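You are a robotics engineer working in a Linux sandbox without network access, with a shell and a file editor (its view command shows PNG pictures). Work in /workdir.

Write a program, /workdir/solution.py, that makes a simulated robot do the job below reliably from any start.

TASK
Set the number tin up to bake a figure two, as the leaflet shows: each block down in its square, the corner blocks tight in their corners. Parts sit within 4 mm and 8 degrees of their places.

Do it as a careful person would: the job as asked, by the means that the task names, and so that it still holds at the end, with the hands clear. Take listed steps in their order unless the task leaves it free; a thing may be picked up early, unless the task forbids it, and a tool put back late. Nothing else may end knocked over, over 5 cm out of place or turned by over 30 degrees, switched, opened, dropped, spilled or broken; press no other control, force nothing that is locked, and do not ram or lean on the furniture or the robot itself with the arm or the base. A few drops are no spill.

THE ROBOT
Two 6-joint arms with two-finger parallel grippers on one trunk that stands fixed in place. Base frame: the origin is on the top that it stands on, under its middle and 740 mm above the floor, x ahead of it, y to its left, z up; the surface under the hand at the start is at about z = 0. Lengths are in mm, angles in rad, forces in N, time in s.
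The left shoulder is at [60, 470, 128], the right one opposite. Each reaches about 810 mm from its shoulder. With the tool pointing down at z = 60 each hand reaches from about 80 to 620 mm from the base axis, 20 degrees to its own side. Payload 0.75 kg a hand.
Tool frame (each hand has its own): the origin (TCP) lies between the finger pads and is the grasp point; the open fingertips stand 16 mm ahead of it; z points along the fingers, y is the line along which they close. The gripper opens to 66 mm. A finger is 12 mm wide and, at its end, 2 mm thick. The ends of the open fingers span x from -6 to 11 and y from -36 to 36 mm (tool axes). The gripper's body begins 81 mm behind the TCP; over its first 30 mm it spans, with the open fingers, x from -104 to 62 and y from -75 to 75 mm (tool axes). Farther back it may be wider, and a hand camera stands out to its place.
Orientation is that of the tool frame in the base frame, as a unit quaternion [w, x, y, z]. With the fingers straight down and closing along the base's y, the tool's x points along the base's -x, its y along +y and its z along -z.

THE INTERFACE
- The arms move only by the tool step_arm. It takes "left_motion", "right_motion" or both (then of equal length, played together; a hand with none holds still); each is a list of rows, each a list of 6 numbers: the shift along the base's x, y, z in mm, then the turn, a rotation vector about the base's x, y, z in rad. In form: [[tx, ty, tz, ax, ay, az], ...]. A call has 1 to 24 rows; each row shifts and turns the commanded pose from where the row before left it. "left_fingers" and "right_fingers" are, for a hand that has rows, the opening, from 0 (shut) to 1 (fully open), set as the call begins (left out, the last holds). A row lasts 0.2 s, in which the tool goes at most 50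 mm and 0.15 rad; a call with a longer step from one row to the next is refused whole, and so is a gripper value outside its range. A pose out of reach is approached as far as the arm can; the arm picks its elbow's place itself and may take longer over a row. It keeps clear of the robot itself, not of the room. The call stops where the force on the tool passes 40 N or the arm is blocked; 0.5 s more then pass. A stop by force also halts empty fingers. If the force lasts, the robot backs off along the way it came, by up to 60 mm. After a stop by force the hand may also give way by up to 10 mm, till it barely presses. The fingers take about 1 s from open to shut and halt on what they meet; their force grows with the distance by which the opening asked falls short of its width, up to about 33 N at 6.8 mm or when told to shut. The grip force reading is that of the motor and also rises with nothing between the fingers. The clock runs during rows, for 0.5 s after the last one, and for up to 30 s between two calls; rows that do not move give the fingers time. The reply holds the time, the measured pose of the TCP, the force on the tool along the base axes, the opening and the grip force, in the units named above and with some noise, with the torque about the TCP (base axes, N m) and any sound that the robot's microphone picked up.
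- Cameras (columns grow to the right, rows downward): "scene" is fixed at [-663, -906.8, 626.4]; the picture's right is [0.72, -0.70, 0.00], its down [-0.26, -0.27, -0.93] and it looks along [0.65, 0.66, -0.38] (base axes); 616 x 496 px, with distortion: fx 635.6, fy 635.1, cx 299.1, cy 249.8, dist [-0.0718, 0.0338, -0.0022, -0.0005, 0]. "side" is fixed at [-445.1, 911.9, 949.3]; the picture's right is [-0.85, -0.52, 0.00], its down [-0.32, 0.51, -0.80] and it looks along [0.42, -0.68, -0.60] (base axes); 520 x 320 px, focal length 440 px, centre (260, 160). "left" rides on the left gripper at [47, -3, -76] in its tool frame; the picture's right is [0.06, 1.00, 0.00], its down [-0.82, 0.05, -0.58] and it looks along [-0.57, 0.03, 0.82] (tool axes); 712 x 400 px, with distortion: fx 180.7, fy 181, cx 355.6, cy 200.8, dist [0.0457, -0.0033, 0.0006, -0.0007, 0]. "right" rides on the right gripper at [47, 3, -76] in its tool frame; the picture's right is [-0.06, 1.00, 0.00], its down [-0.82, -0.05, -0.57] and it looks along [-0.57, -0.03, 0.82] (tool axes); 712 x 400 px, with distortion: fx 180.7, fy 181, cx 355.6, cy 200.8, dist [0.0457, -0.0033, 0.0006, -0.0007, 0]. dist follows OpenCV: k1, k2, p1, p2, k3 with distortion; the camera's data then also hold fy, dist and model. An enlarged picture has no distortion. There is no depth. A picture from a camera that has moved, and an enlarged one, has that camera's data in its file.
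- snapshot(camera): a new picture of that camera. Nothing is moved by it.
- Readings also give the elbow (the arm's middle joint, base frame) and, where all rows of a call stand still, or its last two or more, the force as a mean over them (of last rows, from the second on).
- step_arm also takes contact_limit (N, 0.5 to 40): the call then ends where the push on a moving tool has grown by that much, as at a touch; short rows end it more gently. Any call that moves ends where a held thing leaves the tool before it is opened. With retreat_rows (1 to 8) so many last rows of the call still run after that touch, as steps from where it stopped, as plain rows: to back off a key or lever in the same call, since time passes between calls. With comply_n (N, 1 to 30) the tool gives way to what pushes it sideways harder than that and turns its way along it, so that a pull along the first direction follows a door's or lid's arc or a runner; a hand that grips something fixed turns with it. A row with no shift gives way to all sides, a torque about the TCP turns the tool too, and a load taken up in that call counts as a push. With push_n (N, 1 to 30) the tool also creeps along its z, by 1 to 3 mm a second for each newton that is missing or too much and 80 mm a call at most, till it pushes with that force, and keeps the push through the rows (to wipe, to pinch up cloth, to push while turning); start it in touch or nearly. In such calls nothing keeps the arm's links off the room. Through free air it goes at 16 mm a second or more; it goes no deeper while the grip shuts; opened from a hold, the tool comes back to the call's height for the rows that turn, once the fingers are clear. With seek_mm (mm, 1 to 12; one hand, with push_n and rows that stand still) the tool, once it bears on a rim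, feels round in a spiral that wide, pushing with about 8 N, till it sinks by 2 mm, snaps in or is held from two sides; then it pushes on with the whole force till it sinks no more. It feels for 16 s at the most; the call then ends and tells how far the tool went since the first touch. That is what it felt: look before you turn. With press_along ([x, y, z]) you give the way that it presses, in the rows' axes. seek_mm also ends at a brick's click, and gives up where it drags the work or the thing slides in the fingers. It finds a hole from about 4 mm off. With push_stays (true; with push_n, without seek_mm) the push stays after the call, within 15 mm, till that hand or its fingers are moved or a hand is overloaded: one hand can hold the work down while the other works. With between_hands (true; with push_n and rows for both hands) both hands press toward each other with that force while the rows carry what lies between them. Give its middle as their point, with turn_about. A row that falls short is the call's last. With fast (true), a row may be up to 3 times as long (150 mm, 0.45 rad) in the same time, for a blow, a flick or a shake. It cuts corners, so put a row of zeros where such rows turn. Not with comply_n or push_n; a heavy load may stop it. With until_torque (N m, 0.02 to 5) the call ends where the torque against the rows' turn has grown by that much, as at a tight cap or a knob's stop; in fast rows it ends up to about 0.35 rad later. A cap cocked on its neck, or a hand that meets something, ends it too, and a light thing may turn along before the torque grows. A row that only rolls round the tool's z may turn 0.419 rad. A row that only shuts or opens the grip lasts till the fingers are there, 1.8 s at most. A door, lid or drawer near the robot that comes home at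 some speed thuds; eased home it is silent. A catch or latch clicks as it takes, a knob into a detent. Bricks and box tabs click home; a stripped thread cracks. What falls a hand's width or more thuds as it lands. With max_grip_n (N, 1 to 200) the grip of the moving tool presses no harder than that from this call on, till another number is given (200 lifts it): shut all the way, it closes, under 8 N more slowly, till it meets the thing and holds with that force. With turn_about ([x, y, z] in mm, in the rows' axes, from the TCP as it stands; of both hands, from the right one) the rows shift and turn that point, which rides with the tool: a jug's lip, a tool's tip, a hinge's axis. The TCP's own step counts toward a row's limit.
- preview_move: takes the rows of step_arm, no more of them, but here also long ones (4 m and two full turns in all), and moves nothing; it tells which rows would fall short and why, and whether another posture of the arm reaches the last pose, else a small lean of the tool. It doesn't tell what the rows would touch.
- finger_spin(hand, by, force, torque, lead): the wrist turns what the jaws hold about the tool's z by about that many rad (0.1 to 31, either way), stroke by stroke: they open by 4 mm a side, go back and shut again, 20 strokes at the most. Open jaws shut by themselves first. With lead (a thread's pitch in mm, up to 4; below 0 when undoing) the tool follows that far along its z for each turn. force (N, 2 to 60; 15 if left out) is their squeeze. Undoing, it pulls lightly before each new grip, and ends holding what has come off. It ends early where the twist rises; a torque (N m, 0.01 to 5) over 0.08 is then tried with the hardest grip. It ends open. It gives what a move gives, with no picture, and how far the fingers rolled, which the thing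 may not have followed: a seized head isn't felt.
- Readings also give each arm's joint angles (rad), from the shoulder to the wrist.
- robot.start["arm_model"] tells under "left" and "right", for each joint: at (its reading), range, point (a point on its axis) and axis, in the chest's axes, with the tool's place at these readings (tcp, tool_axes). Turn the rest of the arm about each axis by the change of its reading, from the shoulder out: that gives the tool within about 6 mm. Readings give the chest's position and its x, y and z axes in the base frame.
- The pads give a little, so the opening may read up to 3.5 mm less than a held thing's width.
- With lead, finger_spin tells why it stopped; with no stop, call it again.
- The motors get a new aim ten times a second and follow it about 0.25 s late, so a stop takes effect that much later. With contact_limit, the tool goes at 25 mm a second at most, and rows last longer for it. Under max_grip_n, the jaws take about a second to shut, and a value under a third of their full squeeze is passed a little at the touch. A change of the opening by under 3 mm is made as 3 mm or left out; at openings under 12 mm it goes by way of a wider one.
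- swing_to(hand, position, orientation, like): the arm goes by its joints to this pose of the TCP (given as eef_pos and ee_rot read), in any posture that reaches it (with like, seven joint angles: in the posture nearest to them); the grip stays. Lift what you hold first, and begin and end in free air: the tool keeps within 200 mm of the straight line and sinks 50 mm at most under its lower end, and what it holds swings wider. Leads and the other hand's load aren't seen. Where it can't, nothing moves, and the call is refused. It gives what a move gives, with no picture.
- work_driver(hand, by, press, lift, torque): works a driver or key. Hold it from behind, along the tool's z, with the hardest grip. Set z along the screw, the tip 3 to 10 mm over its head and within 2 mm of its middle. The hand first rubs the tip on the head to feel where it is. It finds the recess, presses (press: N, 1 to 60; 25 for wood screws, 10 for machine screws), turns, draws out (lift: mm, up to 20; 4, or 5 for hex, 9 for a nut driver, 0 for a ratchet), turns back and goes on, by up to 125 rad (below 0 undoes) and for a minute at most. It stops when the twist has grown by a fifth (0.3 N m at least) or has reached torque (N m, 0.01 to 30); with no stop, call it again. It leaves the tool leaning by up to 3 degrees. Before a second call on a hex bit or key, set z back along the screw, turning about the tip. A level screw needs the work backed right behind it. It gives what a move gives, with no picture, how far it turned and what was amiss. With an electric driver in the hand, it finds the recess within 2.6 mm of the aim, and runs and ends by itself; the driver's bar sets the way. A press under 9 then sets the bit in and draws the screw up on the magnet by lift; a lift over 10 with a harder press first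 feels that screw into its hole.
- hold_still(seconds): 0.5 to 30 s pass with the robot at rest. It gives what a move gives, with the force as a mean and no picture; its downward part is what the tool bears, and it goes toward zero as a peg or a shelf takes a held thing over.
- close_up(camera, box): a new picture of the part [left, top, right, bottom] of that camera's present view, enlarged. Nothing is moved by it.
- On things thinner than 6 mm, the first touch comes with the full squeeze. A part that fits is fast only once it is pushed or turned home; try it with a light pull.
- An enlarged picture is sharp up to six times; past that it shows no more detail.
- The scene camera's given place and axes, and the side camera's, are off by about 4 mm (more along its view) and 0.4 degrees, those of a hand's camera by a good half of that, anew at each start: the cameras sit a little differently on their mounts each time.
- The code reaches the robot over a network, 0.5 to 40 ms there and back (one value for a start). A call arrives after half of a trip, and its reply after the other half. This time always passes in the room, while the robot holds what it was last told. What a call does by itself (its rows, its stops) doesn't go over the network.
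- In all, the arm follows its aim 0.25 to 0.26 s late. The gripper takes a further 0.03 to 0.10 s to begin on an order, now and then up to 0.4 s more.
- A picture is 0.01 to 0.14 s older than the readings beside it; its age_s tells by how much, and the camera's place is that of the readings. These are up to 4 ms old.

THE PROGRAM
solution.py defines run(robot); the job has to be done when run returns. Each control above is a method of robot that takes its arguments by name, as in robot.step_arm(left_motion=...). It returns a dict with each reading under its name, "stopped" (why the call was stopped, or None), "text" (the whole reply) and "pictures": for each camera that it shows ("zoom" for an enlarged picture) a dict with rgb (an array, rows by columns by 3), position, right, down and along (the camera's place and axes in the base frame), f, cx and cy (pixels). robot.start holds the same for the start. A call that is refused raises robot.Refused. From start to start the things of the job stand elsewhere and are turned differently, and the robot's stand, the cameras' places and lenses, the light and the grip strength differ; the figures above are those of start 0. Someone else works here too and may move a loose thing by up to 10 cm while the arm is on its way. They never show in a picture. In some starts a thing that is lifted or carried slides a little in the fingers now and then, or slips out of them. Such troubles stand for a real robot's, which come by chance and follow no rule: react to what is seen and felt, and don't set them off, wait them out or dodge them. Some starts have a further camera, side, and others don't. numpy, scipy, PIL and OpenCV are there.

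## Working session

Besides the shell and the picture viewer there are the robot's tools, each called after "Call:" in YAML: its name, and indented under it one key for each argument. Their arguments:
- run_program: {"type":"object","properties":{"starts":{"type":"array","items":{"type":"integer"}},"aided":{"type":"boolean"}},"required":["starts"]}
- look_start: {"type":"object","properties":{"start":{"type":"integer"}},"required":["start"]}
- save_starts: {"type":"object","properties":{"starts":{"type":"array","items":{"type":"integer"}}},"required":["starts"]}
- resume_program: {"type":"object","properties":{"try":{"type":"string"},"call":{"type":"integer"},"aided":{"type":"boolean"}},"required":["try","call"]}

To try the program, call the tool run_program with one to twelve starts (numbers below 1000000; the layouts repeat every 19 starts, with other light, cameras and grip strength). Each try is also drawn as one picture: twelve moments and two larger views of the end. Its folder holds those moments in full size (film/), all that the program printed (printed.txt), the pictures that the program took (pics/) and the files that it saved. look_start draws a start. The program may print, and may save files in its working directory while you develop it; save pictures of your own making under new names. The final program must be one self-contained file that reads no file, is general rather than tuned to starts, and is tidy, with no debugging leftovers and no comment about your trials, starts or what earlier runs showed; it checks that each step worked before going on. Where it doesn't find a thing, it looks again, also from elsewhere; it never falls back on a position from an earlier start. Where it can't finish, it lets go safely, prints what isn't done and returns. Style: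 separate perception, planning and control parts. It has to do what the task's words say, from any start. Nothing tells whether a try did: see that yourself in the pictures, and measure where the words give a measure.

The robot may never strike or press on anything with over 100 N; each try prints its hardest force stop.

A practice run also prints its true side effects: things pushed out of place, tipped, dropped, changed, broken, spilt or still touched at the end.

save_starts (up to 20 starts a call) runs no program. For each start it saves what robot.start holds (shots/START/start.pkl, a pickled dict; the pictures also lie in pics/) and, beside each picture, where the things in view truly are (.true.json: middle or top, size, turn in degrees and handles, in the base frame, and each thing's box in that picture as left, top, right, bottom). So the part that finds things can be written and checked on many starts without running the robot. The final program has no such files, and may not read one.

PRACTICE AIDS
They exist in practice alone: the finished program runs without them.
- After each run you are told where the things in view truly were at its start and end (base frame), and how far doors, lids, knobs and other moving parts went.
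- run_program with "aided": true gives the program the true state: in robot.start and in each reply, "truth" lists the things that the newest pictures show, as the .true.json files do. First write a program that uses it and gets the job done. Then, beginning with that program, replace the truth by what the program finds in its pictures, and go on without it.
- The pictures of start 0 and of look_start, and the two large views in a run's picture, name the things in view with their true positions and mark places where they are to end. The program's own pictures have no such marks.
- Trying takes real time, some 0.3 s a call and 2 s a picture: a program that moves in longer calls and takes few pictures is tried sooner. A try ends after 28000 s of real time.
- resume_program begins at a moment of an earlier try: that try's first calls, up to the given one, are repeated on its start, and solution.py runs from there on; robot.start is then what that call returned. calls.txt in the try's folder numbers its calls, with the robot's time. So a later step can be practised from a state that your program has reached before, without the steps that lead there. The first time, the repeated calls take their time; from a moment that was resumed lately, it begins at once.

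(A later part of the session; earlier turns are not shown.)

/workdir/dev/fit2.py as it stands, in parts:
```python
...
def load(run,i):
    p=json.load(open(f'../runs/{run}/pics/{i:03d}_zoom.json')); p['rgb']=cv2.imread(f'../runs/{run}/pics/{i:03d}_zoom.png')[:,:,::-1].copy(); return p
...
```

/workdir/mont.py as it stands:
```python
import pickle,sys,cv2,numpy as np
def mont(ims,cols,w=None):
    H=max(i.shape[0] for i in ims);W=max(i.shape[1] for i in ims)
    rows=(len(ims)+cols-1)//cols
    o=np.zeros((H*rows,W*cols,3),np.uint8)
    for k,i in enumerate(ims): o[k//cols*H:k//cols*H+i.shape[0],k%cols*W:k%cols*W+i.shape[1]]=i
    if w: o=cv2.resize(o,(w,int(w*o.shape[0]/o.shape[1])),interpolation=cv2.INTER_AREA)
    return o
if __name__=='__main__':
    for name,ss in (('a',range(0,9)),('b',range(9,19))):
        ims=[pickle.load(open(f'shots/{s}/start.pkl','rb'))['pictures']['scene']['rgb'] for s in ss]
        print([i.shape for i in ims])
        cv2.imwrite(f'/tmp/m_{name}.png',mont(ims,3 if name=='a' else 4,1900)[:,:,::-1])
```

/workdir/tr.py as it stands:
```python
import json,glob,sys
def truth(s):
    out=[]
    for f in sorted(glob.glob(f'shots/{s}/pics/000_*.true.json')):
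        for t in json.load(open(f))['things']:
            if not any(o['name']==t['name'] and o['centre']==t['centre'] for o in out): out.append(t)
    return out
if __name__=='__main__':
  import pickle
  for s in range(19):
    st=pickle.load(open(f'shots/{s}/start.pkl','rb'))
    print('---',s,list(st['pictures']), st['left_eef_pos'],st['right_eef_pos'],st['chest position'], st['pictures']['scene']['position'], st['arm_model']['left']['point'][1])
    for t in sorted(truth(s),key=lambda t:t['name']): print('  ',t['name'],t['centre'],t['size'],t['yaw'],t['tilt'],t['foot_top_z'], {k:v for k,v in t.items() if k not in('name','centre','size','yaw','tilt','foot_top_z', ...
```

View /workdir/start0/pics/000_scene.png

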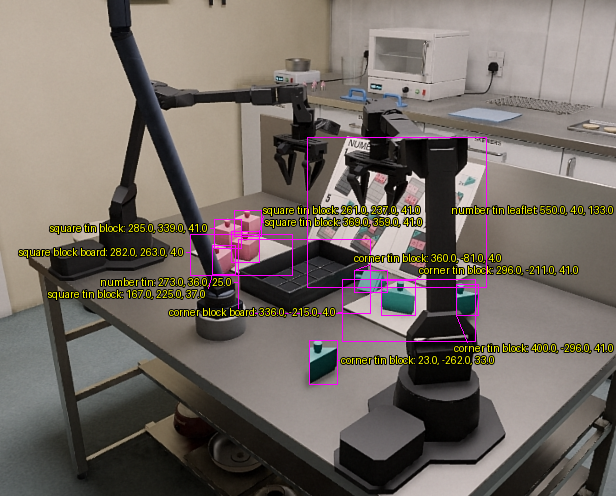

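```bash
cd /workdir; python tr.py | cut -c1-170; ls runs/005_start4/pics runs/002_start4/pics; cat dev/fit0.py
```

```text
--- 0 ['scene', 'right', 'left', 'side'] [332.4, 117.3, 216.3] [331.2, -121.0, 216.6] [-0.0, -0.2, 127.9] [-663.  -906.8  626.4] [60.0, 470.0, 0.0]
   corner block board [336.0, -215.0, 4.0] [200.0, 200.0, 8.0] -91.0 0 [0.0, 8.0] {}
   corner tin block [296.0, -211.0, 41.0] [51.0, 51.0, 66.0] 158.0 0 [8.0, 74.0] {}
   corner tin block [23.0, -262.0, 33.0] [51.0, 51.0, 66.0] -135.0 0 [0.0, 66.0] {}
   corner tin block [360.0, -81.0, 4.0] [51.0, 51.0, 66.0] 12.0 92 [-33.0, 41.0] {}
   corner tin block [400.0, -296.0, 41.0] [51.0, 51.0, 66.0] -25.0 0 [8.0, 74.0] {}
   number tin [273.0, 36.0, 25.0] [163.0, 267.0, 50.0] -88.0 0 [0.0, 50.0] {}
   number tin leaflet [550.0, 4.0, 133.0] [420.0, 193.0, 265.0] -90.0 0 [0.0, 265.0] {}
   square block board [282.0, 263.0, 4.0] [200.0, 200.0, 8.0] -88.0 0 [0.0, 8.0] {}
   square tin block [285.0, 339.0, 41.0] [51.0, 51.0, 66.0] -168.0 0 [8.0, 74.0] {}
   square tin block [167.0, 225.0, 37.0] [51.0, 51.0, 66.0] 2.0 14 [-1.0, 76.0] {}
   square tin block [369.0, 359.0, 41.0] [51.0, 51.0, 66.0] 12.0 0 [8.0, 74.0] {}
   square tin block [261.0, 237.0, 41.0] [51.0, 51.0, 66.0] 22.0 0 [8.0, 74.0] {}
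--- 1 ['scene', 'right', 'left', 'side'] [374.0, 184.9, 217.5] [280.0, -69.8, 268.3] [-0.1, 0.0, 128.0] [-178.3 1194.5  642.4] [60.0, 470.0, 0.0]
   corner block board [350.0, -153.0, 4.0] [200.0, 200.0, 8.0] -81.0 0 [0.0, 8.0] {}
   corner tin block [224.0, -106.0, 38.0] [51.0, 51.0, 66.0] -146.0 12 [-1.0, 77.0] {}
   corner tin block [133.0, -275.0, 33.0] [51.0, 51.0, 66.0] 163.0 0 [0.0, 66.0] {}
   corner tin block [430.0, -145.0, 41.0] [51.0, 51.0, 66.0] 82.0 0 [8.0, 74.0] {}
   corner tin block [429.0, -296.0, 25.0] [51.0, 51.0, 66.0] -19.0 90 [0.0, 51.0] {}
   number tin [281.0, 73.0, 25.0] [163.0, 267.0, 50.0] 84.0 0 [0.0, 50.0] {}
   number tin leaflet [599.0, 128.0, 133.0] [420.0, 193.0, 265.0] -92.0 0 [0.0, 265.0] {}
   square block board [330.0, 305.0, 4.0] [200.0, 200.0, 8.0] -90.0 0 [0.0, 8.0] {}
   square tin block [217.0, 396.0, 39.0] [51.0, 51.0, 66.0] 40.0 12 [-1.0, 78.0] {}
   square tin block [282.0, 257.0, 41.0] [51.0, 51.0, 66.0] -97.0 0 [8.0, 74.0] {}
   square tin block [321.0, 362.0, 41.0] [51.0, 51.0, 66.0] 103.0 0 [8.0, 74.0] {}
   square tin block [355.0, 281.0, 41.0] [51.0, 51.0, 66.0] 6.0 0 [8.0, 74.0] {}
--- 2 ['scene', 'right', 'left', 'side'] [362.5, 206.7, 217.5] [326.6, -133.9, 268.7] [0.1, 0.1, 128.1] [280.7 937.7 320.5] [60.0, 470.0, 0.0]
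   corner block board [274.0, -169.0, 4.0] [200.0, 200.0, 8.0] -85.0 0 [0.0, 8.0] {}
   corner tin block [287.0, -116.0, 41.0] [51.0, 51.0, 66.0] 51.0 0 [8.0, 74.0] {}
   corner tin block [212.0, -243.0, 41.0] [51.0, 51.0, 66.0] 172.0 0 [8.0, 74.0] {}
   corner tin block [412.0, -105.0, 0.0] [51.0, 51.0, 66.0] -72.0 90 [-36.0, 36.0] {}
   corner tin block [351.0, -267.0, 41.0] [51.0, 51.0, 66.0] -111.0 0 [8.0, 74.0] {}
   number tin [257.0, 63.0, 25.0] [163.0, 267.0, 50.0] -93.0 0 [0.0, 50.0] {}
   number tin leaflet [557.0, 86.0, 133.0] [420.0, 193.0, 265.0] -90.0 0 [0.0, 265.0] {}
   square block board [282.0, 321.0, 4.0] [200.0, 200.0, 8.0] -88.0 0 [0.0, 8.0] {}
   square tin block [229.0, 398.0, 41.0] [51.0, 51.0, 66.0] -126.0 0 [8.0, 74.0] {}
   square tin block [196.0, 241.0, 41.0] [51.0, 51.0, 66.0] -69.0 0 [8.0, 74.0] {}
   square tin block [339.0, 414.0, 41.0] [51.0, 51.0, 66.0] 115.0 0 [8.0, 74.0] {}
   square tin block [313.0, 225.0, 41.0] [51.0, 51.0, 66.0] 71.0 0 [8.0, 74.0] {}
--- 3 ['scene', 'right', 'left', 'side'] [317.7, 155.0, 281.8] [342.4, -82.5, 215.9] [-0.1, 0.1, 127.9] [-290.8 -579.4  506.2] [60.0, 470.0, 0.0]
   corner block board [330.0, -155.0, 4.0] [200.0, 200.0, 8.0] -90.0 0 [0.0, 8.0] {}
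   corner tin block [282.0, -107.0, 41.0] [51.0, 51.0, 66.0] -90.0 0 [8.0, 74.0] {}
   corner tin block [238.0, -295.0, 33.0] [51.0, 51.0, 66.0] -48.0 0 [0.0, 66.0] {}
   corner tin block [378.0, -107.0, 41.0] [51.0, 51.0, 66.0] 95.0 0 [8.0, 74.0] {}
   corner tin block [378.0, -203.0, 41.0] [51.0, 51.0, 66.0] -175.0 0 [8.0, 74.0] {}
   number tin [325.0, 75.0, 25.0] [163.0, 267.0, 50.0] -90.0 0 [0.0, 50.0] {}
   number tin leaflet [598.0, 71.0, 133.0] [420.0, 193.0, 265.0] -92.0 0 [0.0, 265.0] {}
   square block board [330.0, 305.0, 4.0] [200.0, 200.0, 8.0] -90.0 0 [0.0, 8.0] {}
   square tin block [235.0, 390.0, 41.0] [51.0, 51.0, 66.0] 7.0 0 [8.0, 74.0] {}
   square tin block [280.0, 207.0, 41.0] [51.0, 51.0, 66.0] -180.0 0 [8.0, 74.0] {}
   square tin block [333.0, 327.0, 41.0] [51.0, 51.0, 66.0] 91.0 0 [8.0, 74.0] {}
   square tin block [438.0, 326.0, 40.0] [51.0, 51.0, 66.0] 52.0 14 [-1.0, 80.0] {}
--- 4 ['scene', 'right', 'left', 'side'] [316.5, 157.1, 282.2] [346.9, -65.2, 216.3] [0.0, 0.1, 128.1] [-317.4 -534.3  342.5] [60.0, 470.0, 0.0]
   corner block board [330.0, -155.0, 4.0] [200.0, 200.0, 8.0] -90.0 0 [0.0, 8.0] {}
   corner tin block [304.0, -49.0, 41.0] [51.0, 51.0, 66.0] 88.0 0 [8.0, 74.0] {}
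   corner tin block [258.0, -233.0, 41.0] [51.0, 51.0, 66.0] 130.0 0 [8.0, 74.0] {}
   corner tin block [412.0, -107.0, 41.0] [51.0, 51.0, 66.0] -59.0 0 [8.0, 74.0] {}
   corner tin block [417.0, -233.0, 41.0] [51.0, 51.0, 66.0] -98.0 0 [8.0, 74.0] {}
   number tin [330.0, 95.0, 25.0] [163.0, 267.0, 50.0] -88.0 0 [0.0, 50.0] {}
   number tin leaflet [595.0, 109.0, 133.0] [420.0, 193.0, 265.0] -91.0 0 [0.0, 265.0] {}
   square block board [330.0, 305.0, 4.0] [200.0, 200.0, 8.0] -90.0 0 [0.0, 8.0] {}
   square tin block [313.0, 314.0, 41.0] [51.0, 51.0, 66.0] 166.0 0 [8.0, 74.0] {}
   square tin block [311.0, 238.0, 41.0] [51.0, 51.0, 66.0] 88.0 0 [8.0, 74.0] {}
   square tin block [444.0, 394.0, 38.0] [51.0, 51.0, 66.0] -103.0 14 [-1.0, 78.0] {}
   square tin block [386.0, 271.0, 41.0] [51.0, 51.0, 66.0] -176.0 0 [8.0, 74.0] {}
--- 5 ['scene', 'right', 'left', 'side'] [320.4, 146.2, 217.6] [361.3, -207.0, 217.9] [-0.0, -0.1, 128.0] [ 678.6 -659.4  484.8] [60.0, 470.0, 0.0]
   corner block board [279.0, -199.0, 4.0] [200.0, 200.0, 8.0] -88.0 0 [0.0, 8.0] {}
   corner tin block [282.0, -96.0, 41.0] [51.0, 51.0, 66.0] -21.0 0 [8.0, 74.0] {}
   corner tin block [153.0, -329.0, 0.0] [51.0, 51.0, 66.0] 119.0 90 [-36.0, 36.0] {}
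   corner tin block [423.0, -152.0, 27.0] [51.0, 51.0, 66.0] 159.0 87 [0.0, 54.0] {}
   corner tin block [351.0, -215.0, 41.0] [51.0, 51.0, 66.0] 20.0 0 [8.0, 74.0] {}
   number tin [273.0, 38.0, 25.0] [163.0, 267.0, 50.0] 88.0 0 [0.0, 50.0] {}
   number tin leaflet [539.0, 16.0, 133.0] [420.0, 193.0, 265.0] -86.0 0 [0.0, 265.0] {}
   square block board [279.0, 252.0, 4.0] [200.0, 200.0, 8.0] -92.0 0 [0.0, 8.0] {}
   square tin block [269.0, 345.0, 41.0] [51.0, 51.0, 66.0] 44.0 0 [8.0, 74.0] {}
   square tin block [177.0, 184.0, 41.0] [51.0, 51.0, 66.0] 61.0 0 [8.0, 74.0] {}
   square tin block [396.0, 277.0, 38.0] [51.0, 51.0, 66.0] -85.0 14 [-1.0, 77.0] {}
   square tin block [387.0, 185.0, 39.0] [51.0, 51.0, 66.0] -158.0 14 [-1.0, 79.0] {}
--- 6 ['scene', 'right', 'left', 'side'] [349.7, 44.0, 215.1] [305.8, -285.2, 325.8] [0.1, -0.0, 128.0] [ 477.1 -818.5  434.7] [60.0, 470.0, 0.0]
   corner block board [230.0, -255.0, 4.0] [200.0, 200.0, 8.0] -90.0 0 [0.0, 8.0] {}
   corner tin block [182.0, -207.0, 41.0] [51.0, 51.0, 66.0] -90.0 0 [8.0, 74.0] {}
   corner tin block [203.0, -398.0, 25.0] [51.0, 51.0, 66.0] 19.0 90 [0.0, 51.0] {}
   corner tin block [275.0, -181.0, 41.0] [51.0, 51.0, 66.0] -39.0 0 [8.0, 74.0] {}
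   corner tin block [351.0, -330.0, 37.0] [51.0, 51.0, 66.0] 0.0 14 [-2.0, 75.0] {}
   number tin [201.0, -17.0, 25.0] [163.0, 267.0, 50.0] -88.0 0 [0.0, 50.0] {}
   number tin leaflet [476.0, -39.0, 133.0] [420.0, 193.0, 265.0] -96.0 0 [0.0, 265.0] {}
   square block board [236.0, 218.0, 4.0] [200.0, 200.0, 8.0] -92.0 0 [0.0, 8.0] {}
   square tin block [199.0, 315.0, 41.0] [51.0, 51.0, 66.0] 4.0 0 [8.0, 74.0] {}
   square tin block [138.0, 154.0, 41.0] [51.0, 51.0, 66.0] -61.0 0 [8.0, 74.0] {}
   square tin block [304.0, 235.0, 41.0] [51.0, 51.0, 66.0] 39.0 0 [8.0, 74.0] {}
   square tin block [266.0, 137.0, 41.0] [51.0, 51.0, 66.0] -106.0 0 [8.0, 74.0] {}
--- 7 ['scene', 'right', 'left', 'side'] [371.8, 188.4, 216.5] [277.8, -77.5, 216.6] [0.2, 0.0, 127.9] [-386.2 -492.5  346.2] [60.0, 470.0, 0.0]
   corner block board [330.0, -155.0, 4.0] [200.0, 200.0, 8.0] -90.0 0 [0.0, 8.0] {}
   corner tin block [240.0, -56.0, 41.0] [51.0, 51.0, 66.0] 96.0 0 [8.0, 74.0] {}
   corner tin block [300.0, -237.0, 41.0] [51.0, 51.0, 66.0] -76.0 0 [8.0, 74.0] {}
   corner tin block [367.0, -63.0, 41.0] [51.0, 51.0, 66.0] 24.0 0 [8.0, 74.0] {}
   corner tin block [420.0, -225.0, 41.0] [51.0, 51.0, 66.0] -104.0 0 [8.0, 74.0] {}
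   number tin [325.0, 75.0, 25.0] [163.0, 267.0, 50.0] -90.0 0 [0.0, 50.0] {}
   number tin leaflet [575.0, 96.0, 133.0] [420.0, 193.0, 265.0] -91.0 0 [0.0, 265.0] {}
   square block board [325.0, 327.0, 4.0] [200.0, 200.0, 8.0] -92.0 0 [0.0, 8.0] {}
   square tin block [316.0, 411.0, 41.0] [51.0, 51.0, 66.0] -113.0 0 [8.0, 74.0] {}
   square tin block [256.0, 278.0, 41.0] [51.0, 51.0, 66.0] -27.0 0 [8.0, 74.0] {}
   square tin block [399.0, 340.0, 41.0] [51.0, 51.0, 66.0] -7.0 0 [8.0, 74.0] {}
   square tin block [367.0, 215.0, 39.0] [51.0, 51.0, 66.0] -112.0 15 [-1.0, 79.0] {}
--- 8 ['scene', 'right', 'left', 'side'] [318.0, 151.4, 217.1] [395.4, -470.7, 211.6] [-0.2, 0.0, 128.0] [ 470.4 1188.3  384.6] [60.0, 470.0, 0.0]
   corner block board [241.0, -197.0, 4.0] [200.0, 200.0, 8.0] -87.0 0 [0.0, 8.0] {}
   corner tin block [169.0, -188.0, 41.0] [51.0, 51.0, 66.0] 130.0 0 [8.0, 74.0] {}
   corner tin block [188.0, -282.0, 41.0] [51.0, 51.0, 66.0] 108.0 0 [8.0, 74.0] {}
   corner tin block [343.0, -192.0, 41.0] [51.0, 51.0, 66.0] -117.0 0 [8.0, 74.0] {}
   corner tin block [269.0, -145.0, 41.0] [51.0, 51.0, 66.0] -60.0 0 [8.0, 74.0] {}
   number tin [202.0, 28.0, 25.0] [163.0, 267.0, 50.0] -96.0 0 [0.0, 50.0] {}
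   number tin leaflet [503.0, 40.0, 133.0] [420.0, 193.0, 265.0] -90.0 0 [0.0, 265.0] {}
   square block board [230.0, 255.0, 4.0] [200.0, 200.0, 8.0] -90.0 0 [0.0, 8.0] {}
   square tin block [136.0, 343.0, 41.0] [51.0, 51.0, 66.0] 74.0 0 [8.0, 74.0] {}
   square tin block [113.0, 208.0, 38.0] [51.0, 51.0, 66.0] 108.0 12 [-1.0, 77.0] {}
   square tin block [265.0, 329.0, 41.0] [51.0, 51.0, 66.0] 154.0 0 [8.0, 74.0] {}
   square tin block [261.0, 209.0, 41.0] [51.0, 51.0, 66.0] -90.0 0 [8.0, 74.0] {}
--- 9 ['scene', 'right', 'left', 'side'] [336.6, 102.7, 215.9] [325.7, -135.4, 216.9] [0.0, 0.0, 128.0] [261.6 854.2 320.6] [60.0, 470.0, 0.0]
   corner block board [324.0, -207.0, 4.0] [200.0, 200.0, 8.0] -110.0 0 [0.0, 8.0] {}
   corner tin block [201.0, -91.0, 25.0] [51.0, 51.0, 66.0] -118.0 90 [0.0, 51.0] {}
   corner tin block [232.0, -328.0, 33.0] [51.0, 51.0, 66.0] -66.0 0 [0.0, 66.0] {}
   corner tin block [317.0, -209.0, 41.0] [51.0, 51.0, 66.0] -102.0 0 [8.0, 74.0] {}
   corner tin block [402.0, -289.0, 41.0] [51.0, 51.0, 66.0] -16.0 0 [8.0, 74.0] {}
   number tin [306.0, 28.0, 25.0] [163.0, 267.0, 50.0] -93.0 0 [0.0, 50.0] {}
   number tin leaflet [576.0, -22.0, 133.0] [420.0, 193.0, 265.0] -89.0 0 [0.0, 265.0] {}
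   square block board [326.0, 268.0, 4.0] [200.0, 200.0, 8.0] -94.0 0 [0.0, 8.0] {}
   square tin block [300.0, 329.0, 41.0] [51.0, 51.0, 66.0] -88.0 0 [8.0, 74.0] {}
   square tin block [257.0, 238.0, 41.0] [51.0, 51.0, 66.0] -84.0 0 [8.0, 74.0] {}
   square tin block [423.0, 291.0, 41.0] [51.0, 51.0, 66.0] 77.0 0 [8.0, 74.0] {}
   square tin block [371.0, 217.0, 41.0] [51.0, 51.0, 66.0] -94.0 0 [8.0, 74.0] {}
--- 10 ['scene', 'right', 'left', 'side'] [325.2, 136.6, 265.0] [340.6, -92.9, 215.8] [-0.2, 0.0, 127.9] [ 87.7 903.6 427.8] [60.0, 470.0, 0.0]
   corner block board [330.0, -155.0, 4.0] [200.0, 200.0, 8.0] -90.0 0 [0.0, 8.0] {}
   corner tin block [287.0, -118.0, 41.0] [51.0, 51.0, 66.0] -100.0 0 [8.0, 74.0] {}
   corner tin block [208.0, -305.0, 33.0] [51.0, 51.0, 66.0] -104.0 0 [0.0, 66.0] {}
   corner tin block [435.0, -64.0, 41.0] [51.0, 51.0, 66.0] -43.0 0 [8.0, 74.0] {}
   corner tin block [410.0, -164.0, 41.0] [51.0, 51.0, 66.0] -57.0 0 [8.0, 74.0] {}
   number tin [325.0, 75.0, 25.0] [163.0, 267.0, 50.0] -90.0 0 [0.0, 50.0] {}
   number tin leaflet [600.0, 111.0, 133.0] [420.0, 193.0, 265.0] -89.0 0 [0.0, 265.0] {}
   square block board [345.0, 315.0, 4.0] [200.0, 200.0, 8.0] -88.0 0 [0.0, 8.0] {}
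   square tin block [228.0, 398.0, 39.0] [51.0, 51.0, 66.0] -139.0 12 [-1.0, 78.0] {}
   square tin block [267.0, 233.0, 41.0] [51.0, 51.0, 66.0] 166.0 0 [8.0, 74.0] {}
   square tin block [397.0, 394.0, 41.0] [51.0, 51.0, 66.0] -108.0 0 [8.0, 74.0] {}
   square tin block [409.0, 204.0, 38.0] [51.0, 51.0, 66.0] -100.0 14 [-1.0, 77.0] {}
--- 11 ['scene', 'right', 'left', 'side'] [326.5, 133.6, 216.9] [341.3, -88.8, 215.4] [0.0, 0.0, 127.8] [ -95.9 1193.6  564.8] [60.0, 470.0, 0.0]
   corner block board [275.0, -175.0, 4.0] [200.0, 200.0, 8.0] -90.0 0 [0.0, 8.0] {}
   corner tin block [248.0, -131.0, 41.0] [51.0, 51.0, 66.0] 27.0 0 [8.0, 74.0] {}
   corner tin block [164.0, -284.0, 37.0] [51.0, 51.0, 66.0] 63.0 13 [-1.0, 75.0] {}
   corner tin block [353.0, -71.0, 41.0] [51.0, 51.0, 66.0] -135.0 18 [-1.0, 84.0] {}
   corner tin block [395.0, -235.0, 37.0] [51.0, 51.0, 66.0] 6.0 13 [-1.0, 75.0] {}
   number tin [251.0, 77.0, 25.0] [163.0, 267.0, 50.0] -90.0 0 [0.0, 50.0] {}
   number tin leaflet [533.0, 88.0, 133.0] [420.0, 193.0, 265.0] -94.0 0 [0.0, 265.0] {}
   square block board [280.0, 305.0, 4.0] [200.0, 200.0, 8.0] -90.0 0 [0.0, 8.0] {}
   square tin block [232.0, 353.0, 41.0] [51.0, 51.0, 66.0] -86.0 0 [8.0, 74.0] {}
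   square tin block [193.0, 257.0, 41.0] [51.0, 51.0, 66.0] 31.0 0 [8.0, 74.0] {}
   square tin block [389.0, 401.0, 40.0] [51.0, 51.0, 66.0] 37.0 14 [-1.0, 80.0] {}
   square tin block [315.0, 230.0, 41.0] [51.0, 51.0, 66.0] -23.0 0 [8.0, 74.0] {}
--- 12 ['scene', 'right', 'left', 'side'] [344.4, 77.1, 216.1] [285.7, -208.4, 284.7] [-0.0, 0.1, 127.9] [-428.3 -569.   457.6] [60.0, 470.0, 0.0]
   corner block board [280.0, -205.0, 4.0] [200.0, 200.0, 8.0] -90.0 0 [0.0, 8.0] {}
   corner tin block [183.0, -158.0, 41.0] [51.0, 51.0, 66.0] 177.0 0 [8.0, 74.0] {}
   corner tin block [188.0, -334.0, 33.0] [51.0, 51.0, 66.0] 78.0 0 [0.0, 66.0] {}
   corner tin block [384.0, -167.0, 41.0] [51.0, 51.0, 66.0] -85.0 0 [8.0, 74.0] {}
   corner tin block [377.0, -307.0, 41.0] [51.0, 51.0, 66.0] -85.0 0 [8.0, 74.0] {}
   number tin [268.0, 9.0, 25.0] [163.0, 267.0, 50.0] -90.0 0 [0.0, 50.0] {}
   number tin leaflet [525.0, 8.0, 133.0] [420.0, 193.0, 265.0] -90.0 0 [0.0, 265.0] {}
   square block board [266.0, 254.0, 4.0] [200.0, 200.0, 8.0] -103.0 0 [0.0, 8.0] {}
   square tin block [219.0, 355.0, 41.0] [51.0, 51.0, 66.0] 69.0 0 [8.0, 74.0] {}
   square tin block [195.0, 255.0, 41.0] [51.0, 51.0, 66.0] 14.0 0 [8.0, 74.0] {}
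   square tin block [300.0, 314.0, 41.0] [51.0, 51.0, 66.0] 145.0 0 [8.0, 74.0] {}
   square tin block [317.0, 157.0, 41.0] [51.0, 51.0, 66.0] 34.0 0 [8.0, 74.0] {}
--- 13 ['scene', 'right', 'left', 'side'] [339.1, 94.3, 216.2] [327.7, -130.5, 216.3] [-0.0, 0.0, 128.0] [-228.8 1493.7  664.6] [60.0, 470.0, 0.0]
   corner block board [355.0, -228.0, 4.0] [200.0, 200.0, 8.0] -95.0 0 [0.0, 8.0] {}
   corner tin block [312.0, -204.0, 41.0] [51.0, 51.0, 66.0] 164.0 0 [8.0, 74.0] {}
   corner tin block [270.0, -299.0, 41.0] [51.0, 51.0, 66.0] 118.0 0 [8.0, 74.0] {}
   corner tin block [410.0, -108.0, 36.0] [51.0, 51.0, 66.0] 86.0 12 [-1.0, 74.0] {}
   corner tin block [423.0, -276.0, 41.0] [51.0, 51.0, 66.0] 39.0 0 [8.0, 74.0] {}
   number tin [325.0, 16.0, 25.0] [163.0, 267.0, 50.0] -87.0 0 [0.0, 50.0] {}
   number tin leaflet [587.0, 16.0, 133.0] [420.0, 193.0, 265.0] -90.0 0 [0.0, 265.0] {}
   square block board [337.0, 257.0, 4.0] [200.0, 200.0, 8.0] -91.0 0 [0.0, 8.0] {}
   square tin block [253.0, 354.0, 41.0] [51.0, 51.0, 66.0] -47.0 0 [8.0, 74.0] {}
   square tin block [270.0, 270.0, 41.0] [51.0, 51.0, 66.0] 151.0 0 [8.0, 74.0] {}
   square tin block [389.0, 326.0, 41.0] [51.0, 51.0, 66.0] 134.0 0 [8.0, 74.0] {}
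   square tin block [424.0, 173.0, 41.0] [51.0, 51.0, 66.0] 172.0 0 [8.0, 74.0] {}
--- 14 ['scene', 'right', 'left', 'side'] [334.0, 111.6, 217.4] [303.8, -179.3, 258.8] [-0.2, 0.0, 128.0] [  97.1 -824.6  489.9] [60.0, 470.0, 0.0]
   corner block board [330.0, -205.0, 4.0] [200.0, 200.0, 8.0] -90.0 0 [0.0, 8.0] {}
   corner tin block [285.0, -192.0, 41.0] [51.0, 51.0, 66.0] -13.0 0 [8.0, 74.0] {}
   corner tin block [198.0, -353.0, 0.0] [51.0, 51.0, 66.0] 149.0 90 [-36.0, 36.0] {}
   corner tin block [475.0, -138.0, 25.0] [51.0, 51.0, 66.0] 138.0 90 [0.0, 51.0] {}
   corner tin block [378.0, -253.0, 41.0] [51.0, 51.0, 66.0] -175.0 0 [8.0, 74.0] {}
   number tin [301.0, 26.0, 25.0] [163.0, 267.0, 50.0] -86.0 0 [0.0, 50.0] {}
   number tin leaflet [592.0, 58.0, 133.0] [420.0, 193.0, 265.0] -88.0 0 [0.0, 265.0] {}
   square block board [323.0, 247.0, 4.0] [200.0, 200.0, 8.0] -90.0 0 [0.0, 8.0] {}
   square tin block [307.0, 298.0, 41.0] [51.0, 51.0, 66.0] -16.0 0 [8.0, 74.0] {}
   square tin block [241.0, 210.0, 41.0] [51.0, 51.0, 66.0] -52.0 0 [8.0, 74.0] {}
   square tin block [439.0, 324.0, 38.0] [51.0, 51.0, 66.0] 160.0 12 [-1.0, 77.0] {}
   square tin block [433.0, 199.0, 39.0] [51.0, 51.0, 66.0] 104.0 17 [-1.0, 80.0] {}
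--- 15 ['scene', 'right', 'left', 'side'] [342.0, 83.7, 217.3] [286.3, -207.0, 291.3] [0.1, -0.0, 128.0] [ 804.6 1050.5  405.6] [60.0, 470.0, 0.0]
   corner block board [276.0, -207.0, 4.0] [200.0, 200.0, 8.0] -89.0 0 [0.0, 8.0] {}
   corner tin block [251.0, -209.0, 41.0] [51.0, 51.0, 66.0] 13.0 0 [8.0, 74.0] {}
   corner tin block [159.0, -326.0, 33.0] [51.0, 51.0, 66.0] 35.0 0 [0.0, 66.0] {}
   corner tin block [323.0, -158.0, 41.0] [51.0, 51.0, 66.0] 96.0 0 [8.0, 74.0] {}
   corner tin block [377.0, -290.0, 41.0] [51.0, 51.0, 66.0] -23.0 0 [8.0, 74.0] {}
   number tin [271.0, -6.0, 25.0] [163.0, 267.0, 50.0] 91.0 0 [0.0, 50.0] {}
   number tin leaflet [548.0, -21.0, 133.0] [420.0, 193.0, 265.0] -91.0 0 [0.0, 265.0] {}
   square block board [280.0, 255.0, 4.0] [200.0, 200.0, 8.0] -90.0 0 [0.0, 8.0] {}
   square tin block [251.0, 339.0, 41.0] [51.0, 51.0, 66.0] -76.0 0 [8.0, 74.0] {}
   square tin block [271.0, 173.0, 41.0] [51.0, 51.0, 66.0] 23.0 0 [8.0, 74.0] {}
   square tin block [336.0, 340.0, 41.0] [51.0, 51.0, 66.0] -9.0 0 [8.0, 74.0] {}
   square tin block [378.0, 223.0, 41.0] [51.0, 51.0, 66.0] -66.0 0 [8.0, 74.0] {}
--- 16 ['scene', 'right', 'left', 'side'] [338.7, 97.0, 216.2] [299.3, -187.8, 301.8] [0.1, 0.1, 127.9] [-417.4  558.2  414.8] [60.0, 470.0, 0.0]
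   corner block board [297.0, -197.0, 4.0] [200.0, 200.0, 8.0] -86.0 0 [0.0, 8.0] {}
   corner tin block [243.0, -137.0, 41.0] [51.0, 51.0, 66.0] -139.0 0 [8.0, 74.0] {}
   corner tin block [198.0, -346.0, 33.0] [51.0, 51.0, 66.0] -148.0 0 [0.0, 66.0] {}
   corner tin block [341.0, -146.0, 41.0] [51.0, 51.0, 66.0] 99.0 0 [8.0, 74.0] {}
   corner tin block [383.0, -278.0, 41.0] [51.0, 51.0, 66.0] 8.0 0 [8.0, 74.0] {}
   number tin [317.0, 18.0, 25.0] [163.0, 267.0, 50.0] -92.0 0 [0.0, 50.0] {}
   number tin leaflet [582.0, 92.0, 133.0] [420.0, 193.0, 265.0] -88.0 0 [0.0, 265.0] {}
   square block board [328.0, 292.0, 4.0] [200.0, 200.0, 8.0] -68.0 0 [0.0, 8.0] {}
   square tin block [280.0, 259.0, 41.0] [51.0, 51.0, 66.0] -156.0 0 [8.0, 74.0] {}
   square tin block [260.0, 171.0, 40.0] [51.0, 51.0, 66.0] 151.0 14 [-1.0, 80.0] {}
   square tin block [400.0, 330.0, 41.0] [51.0, 51.0, 66.0] 97.0 0 [8.0, 74.0] {}
   square tin block [392.0, 213.0, 41.0] [51.0, 51.0, 66.0] -168.0 0 [8.0, 74.0] {}
--- 17 ['scene', 'right', 'left', 'side'] [287.4, 27.5, 264.9] [405.7, -264.7, 217.2] [-0.1, -0.0, 128.1] [102.1 845.4 372. ] [60.0, 470.0, 0.0]
   corner block board [338.0, -273.0, 4.0] [200.0, 200.0, 8.0] -73.0 0 [0.0, 8.0] {}
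   corner tin block [253.0, -182.0, 37.0] [51.0, 51.0, 66.0] -139.0 12 [-1.0, 74.0] {}
   corner tin block [287.0, -384.0, 41.0] [51.0, 51.0, 66.0] -100.0 0 [8.0, 74.0] {}
   corner tin block [335.0, -316.0, 41.0] [51.0, 51.0, 66.0] -69.0 0 [8.0, 74.0] {}
   corner tin block [446.0, -351.0, 41.0] [51.0, 51.0, 66.0] -58.0 0 [8.0, 74.0] {}
   number tin [316.0, -25.0, 25.0] [163.0, 267.0, 50.0] -84.0 0 [0.0, 50.0] {}
   number tin leaflet [584.0, -53.0, 133.0] [420.0, 193.0, 265.0] -92.0 0 [0.0, 265.0] {}
   square block board [330.0, 205.0, 4.0] [200.0, 200.0, 8.0] -90.0 0 [0.0, 8.0] {}
   square tin block [233.0, 317.0, 39.0] [51.0, 51.0, 66.0] -175.0 20 [-1.0, 78.0] {}
   square tin block [236.0, 148.0, 41.0] [51.0, 51.0, 66.0] 178.0 0 [8.0, 74.0] {}
   square tin block [388.0, 320.0, 38.0] [51.0, 51.0, 66.0] 123.0 11 [-1.0, 77.0] {}
   square tin block [349.0, 204.0, 41.0] [51.0, 51.0, 66.0] -115.0 0 [8.0, 74.0] {}
--- 18 ['scene', 'right', 'left', 'side'] [287.3, 19.9, 215.7] [278.6, -217.7, 324.9] [-0.0, 0.1, 128.1] [  11.4 -886.   384. ] [60.0, 470.0, 0.0]
   corner block board [347.0, -282.0, 4.0] [200.0, 200.0, 8.0] -79.0 0 [0.0, 8.0] {}
   corner tin block [260.0, -230.0, 41.0] [51.0, 51.0, 66.0] 99.0 0 [8.0, 74.0] {}
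   corner tin block [219.0, -381.0, 33.0] [51.0, 51.0, 66.0] -11.0 0 [0.0, 66.0] {}
   corner tin block [385.0, -226.0, 41.0] [51.0, 51.0, 66.0] 106.0 0 [8.0, 74.0] {}
   corner tin block [442.0, -330.0, 41.0] [51.0, 51.0, 66.0] -64.0 0 [8.0, 74.0] {}
   number tin [325.0, -46.0, 25.0] [163.0, 267.0, 50.0] -86.0 0 [0.0, 50.0] {}
   number tin leaflet [594.0, -72.0, 133.0] [420.0, 193.0, 265.0] -89.0 0 [0.0, 265.0] {}
   square block board [330.0, 205.0, 4.0] [200.0, 200.0, 8.0] -90.0 0 [0.0, 8.0] {}
   square tin block [290.0, 320.0, 38.0] [51.0, 51.0, 66.0] -108.0 13 [-1.0, 77.0] {}
   square tin block [269.0, 97.0, 40.0] [51.0, 51.0, 66.0] -55.0 14 [-1.0, 80.0] {}
   square tin block [379.0, 211.0, 41.0] [51.0, 51.0, 66.0] 115.0 0 [8.0, 74.0] {}
   square tin block [376.0, 134.0, 41.0] [51.0, 51.0, 66.0] -93.0 0 [8.0, 74.0] {}
runs/002_start4/pics:
000_left.json
000_left.png
000_right.json
000_right.png
000_scene.json
000_scene.png
000_side.json
000_side.png
002_scene.json
002_scene.png
003_zoom.json
003_zoom.png
004_zoom.json
004_zoom.png
005_zoom.json
005_zoom.png
006_zoom.json
006_zoom.png

runs/005_start4/pics:
000_left.json
000_left.png
000_right.json
000_right.png
000_scene.json
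000_scene.png
000_side.json
000_side.png
002_scene.json
002_scene.png
003_zoom.json
003_zoom.png
004_zoom.json
004_zoom.png
005_zoom.json
005_zoom.png
006_zoom.json
006_zoom.png
007_zoom.json
007_zoom.png
008_zoom.json
008_zoom.png
009_zoom.json
009_zoom.png
010_zoom.json
010_zoom.png
011_zoom.json
011_zoom.png
012_zoom.json
012_zoom.png
013_zoom.json
013_zoom.png
014_zoom.json
014_zoom.png
015_zoom.json
015_zoom.png
from p0_base import *
import pickle, json
class Cam:
    def __init__(s,p):
        R=np.c_[p['right'],p['down'],p['along']]; u,_,vt=np.linalg.svd(R)
        s.pose=pose(p['position'],u@vt); s.f=np.array([p['f'],p.get('fy',p['f'])]); s.c=np.array([p['cx'],p['cy']])
        s.dist=p.get('dist'); s.rgb=p['rgb'].astype(np.float32); s.gray=s.rgb.mean(2)
    def px(s,P):
        xy=P[...,:2]/np.maximum(P[...,2:],1e-3)
        if s.dist is not None:
            k1,k2,p1,p2,_=s.dist; x,y=xy[...,0],xy[...,1]; r=np.minimum(x*x+y*y,6.5); g=1+k1*r+k2*r*r
            xy=np.stack([x*g+2*p1*x*y+p2*(r+2*x*x),y*g+p1*(r+2*y*y)+2*p2*x*y],-1)
        return xy*s.f+s.c
def samp(img,uv):
    return cv2.remap(img,uv[...,0].astype(np.float32),uv[...,1].astype(np.float32),cv2.INTER_LINEAR,borderMode=cv2.BORDER_REPLICATE)
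P0=dict(hx=130,hy=78,zf=1.5,zr=4.5,rx=26,ry=26,bead=1.5,br=2.0,top=0.6,zt=50)
def tin_feats(eye,P):
    F=[]
    hx,hy=P['hx'],P['hy']
    for n,t,h,l in ((X,Y,hx,hy),(-X,-Y,hx,hy),(Y,-X,hy,hx),(-Y,X,hy,hx)):
        q=n*h+t*np.linspace(-l+5,l-5,60 if l>100 else 36)[:,None]
        F.append((q+Z*P['zf'],t,0))
        c=q+n*P['bead']+Z*(50-P['br'])
        v=c-eye; m=unit(np.cross(v,t)); m*=np.sign(m@n+1e-9)[:,None]
        F.append((c+m*P['br'],t,1))
        F.append((q+n*P['top']+Z*P['zt'],t,3))
    for k in(-1,1): F.append((spaced([-130,k*P['ry'],P['zr']],[130,k*P['ry'],P['zr']],4,4),X,2))
    for k in(-3,-1,1,3): F.append((spaced([k*P['rx'],-78,P['zr']],[k*P['rx'],78,P['zr']],4,4),Y,2))
    return np.vstack([f[0] for f in F]),np.vstack([np.tile(f[1],(len(f[0]),1)) for f in F]),np.concatenate([[f[2]]*len(f[0]) for f in F])
```

```bash
cd /workdir; python -c "
import cv2
from mont import mont
ims=[cv2.imread(f'runs/005_start4/pics/{i:03d}_zoom.png') for i in range(3,16)]
print([i.shape for i in ims])
cv2.imwrite('/tmp/a.png',mont(ims,4,2000))
"; cat start0/pics/000_scene.json | head -50; ls start0 start0/pics
```

```text
[(500, 616, 3), (500, 616, 3), (500, 616, 3), (500, 616, 3), (500, 616, 3), (500, 616, 3), (500, 616, 3), (500, 616, 3), (500, 616, 3), (500, 616, 3), (500, 616, 3), (500, 616, 3), (500, 616, 3)]
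{"position": [-663.0, -906.8, 626.4], "right": [0.7151, -0.699, 0.0], "down": [-0.2633, -0.2694, -0.9263], "along": [0.6475, 0.6624, -0.3767], "f": 635.6, "cx": 299.1, "cy": 249.8, "fy": 635.1, "dist": [-0.0718, 0.0338, -0.0022, -0.0005, 0], "model": "radial", "age_s": 0.04}start0:
pics

start0/pics:
000_left.json
000_left.png
000_right.json
000_right.png
000_scene.json
000_scene.png
000_side.json
000_side.png
```

View /tmp/a.png

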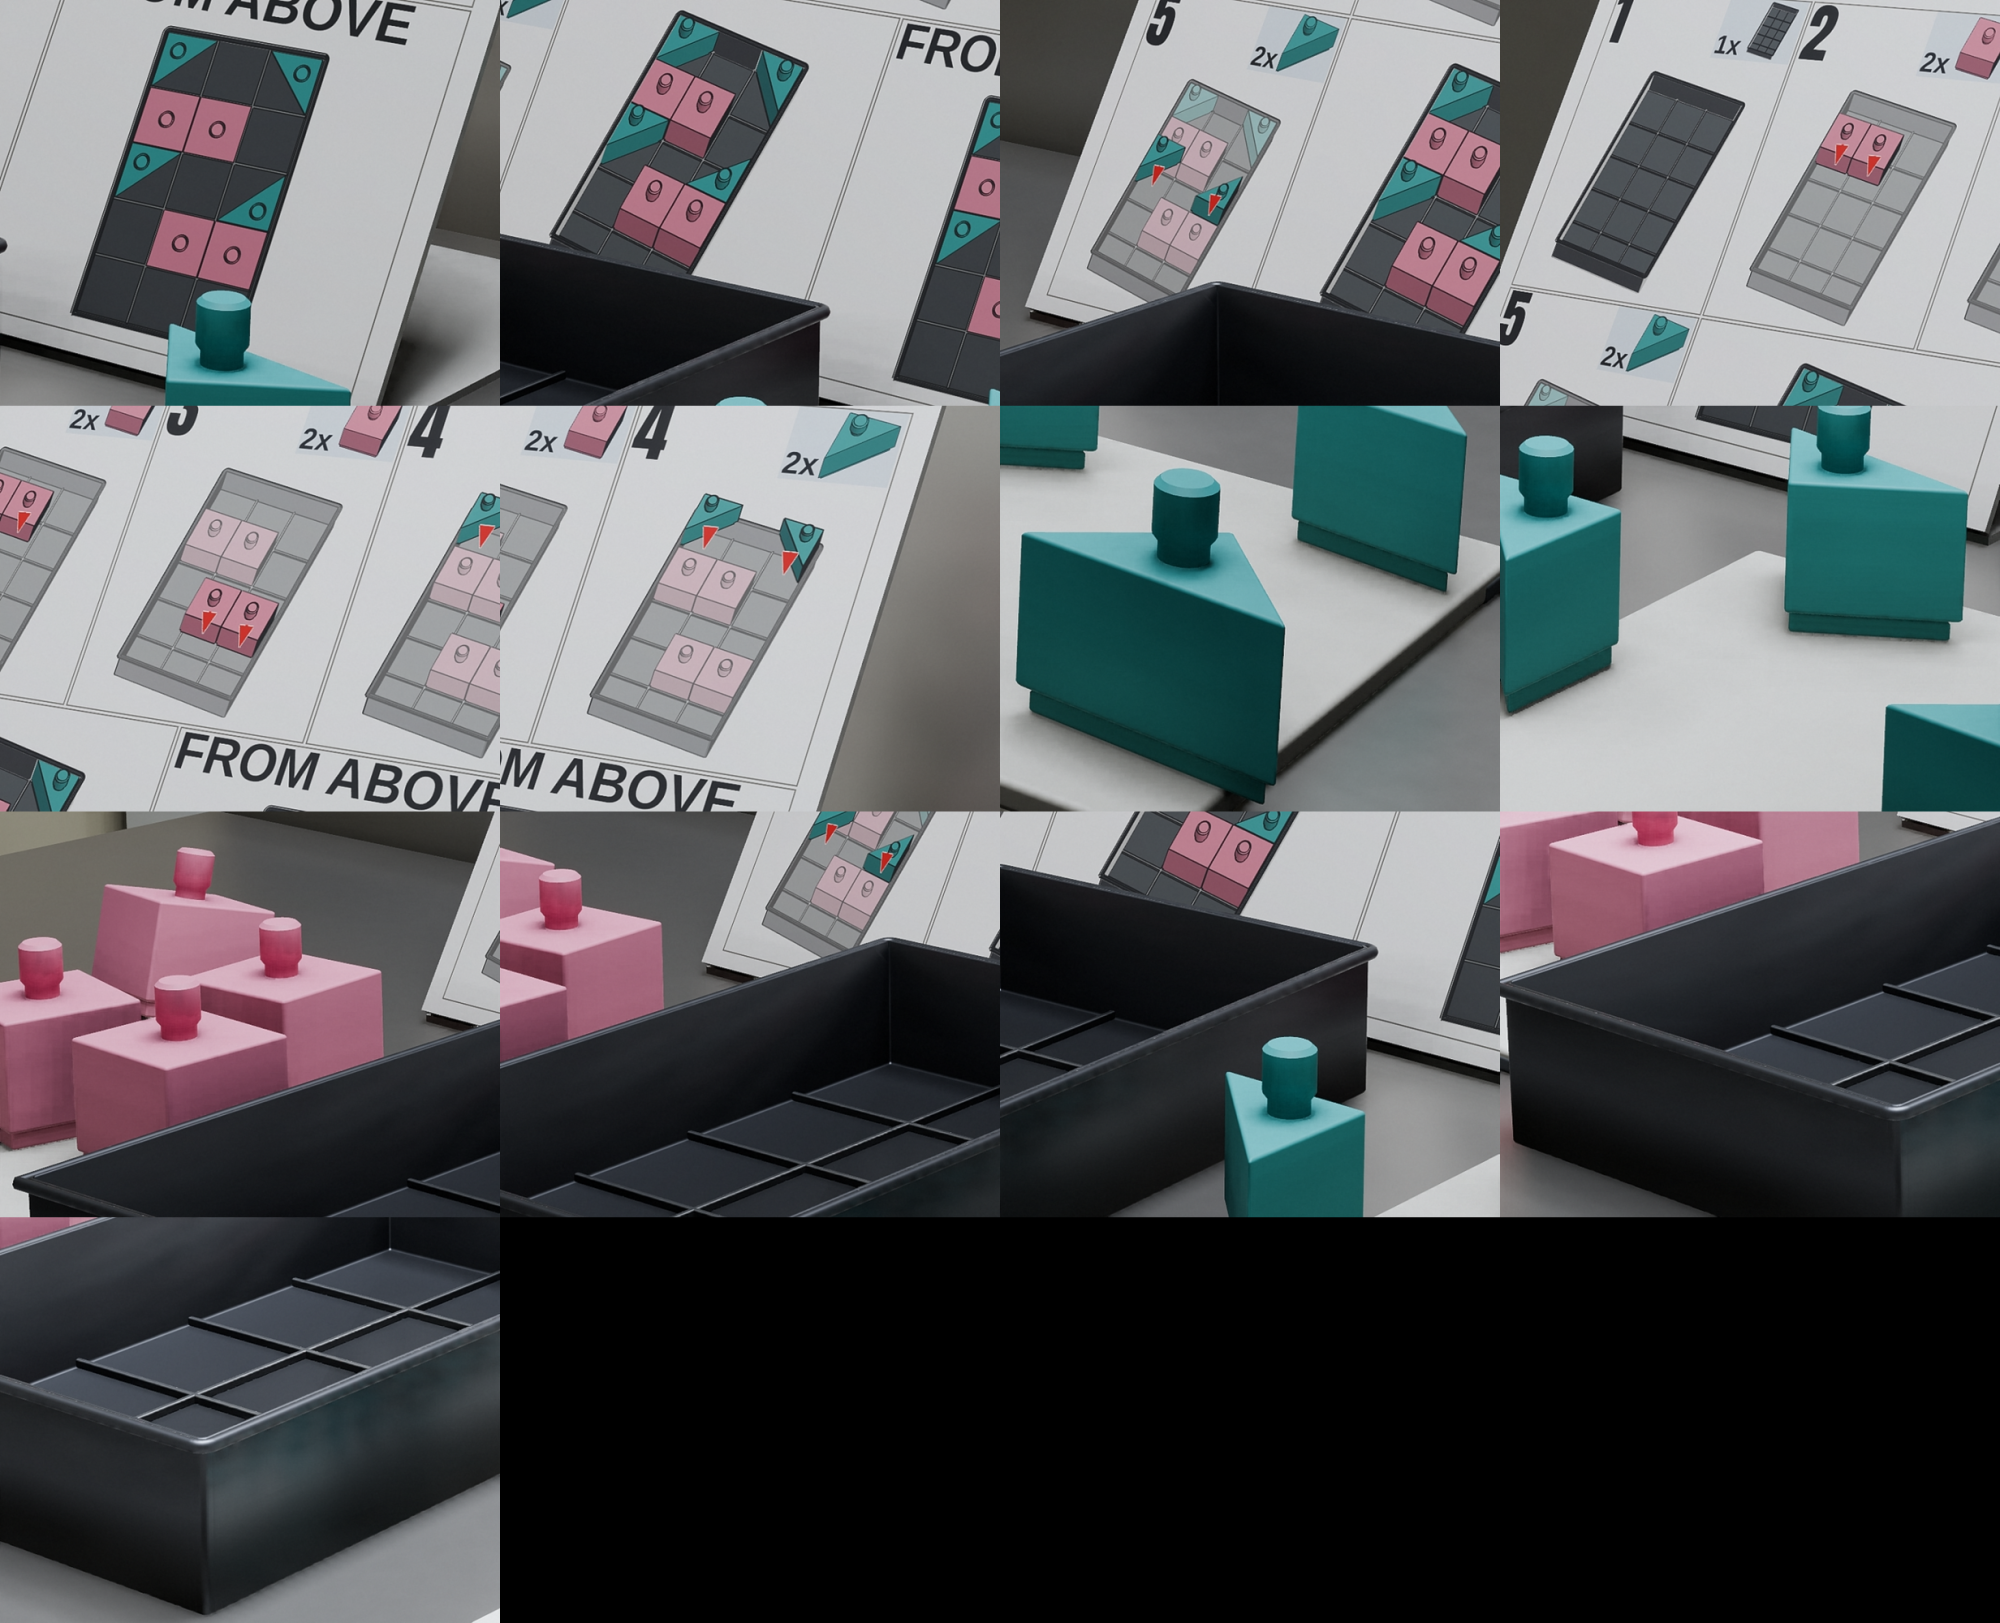

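```bash
cd /workdir; python -c "
import cv2,pickle
from mont import mont
s,log,al=pickle.load(open('runs/007_start4/log.pkl','rb'))
print(len(log),[ (i,l[0],l[1].get('left_gripper_width')) for i,l in enumerate(log)])
ims=[log[i][2]['rgb'][:,:,::-1] for i in (0,1,2,3,4,5,9,10)]
cv2.imwrite('/tmp/a.png',mont(ims,2))
ims=[log[i][2]['rgb'][:,:,::-1] for i in (6,7,8)]
cv2.imwrite('/tmp/b.png',mont(ims,3))
"
```

```text
20 [(0, 'left', 66.0), (1, 'left', 45.0), (2, 'left', 30.0), (3, 'left', 15.0), (4, 'left', 0.0), (5, 'left', 0.0), (6, 'scene', 0.0), (7, 'scene', 0.0), (8, 'scene', 65.5), (9, 'left', 35.5), (10, 'left', 35.5), (11, 'left', 0.0), (12, 'left', 0.0), (13, 'left', 0.0), (14, 'left', 0.0), (15, 'left', 0.0), (16, 'left', 0.0), (17, 'left', 0.0), (18, 'left', 0.0), (19, 'left', 36.0)]
```

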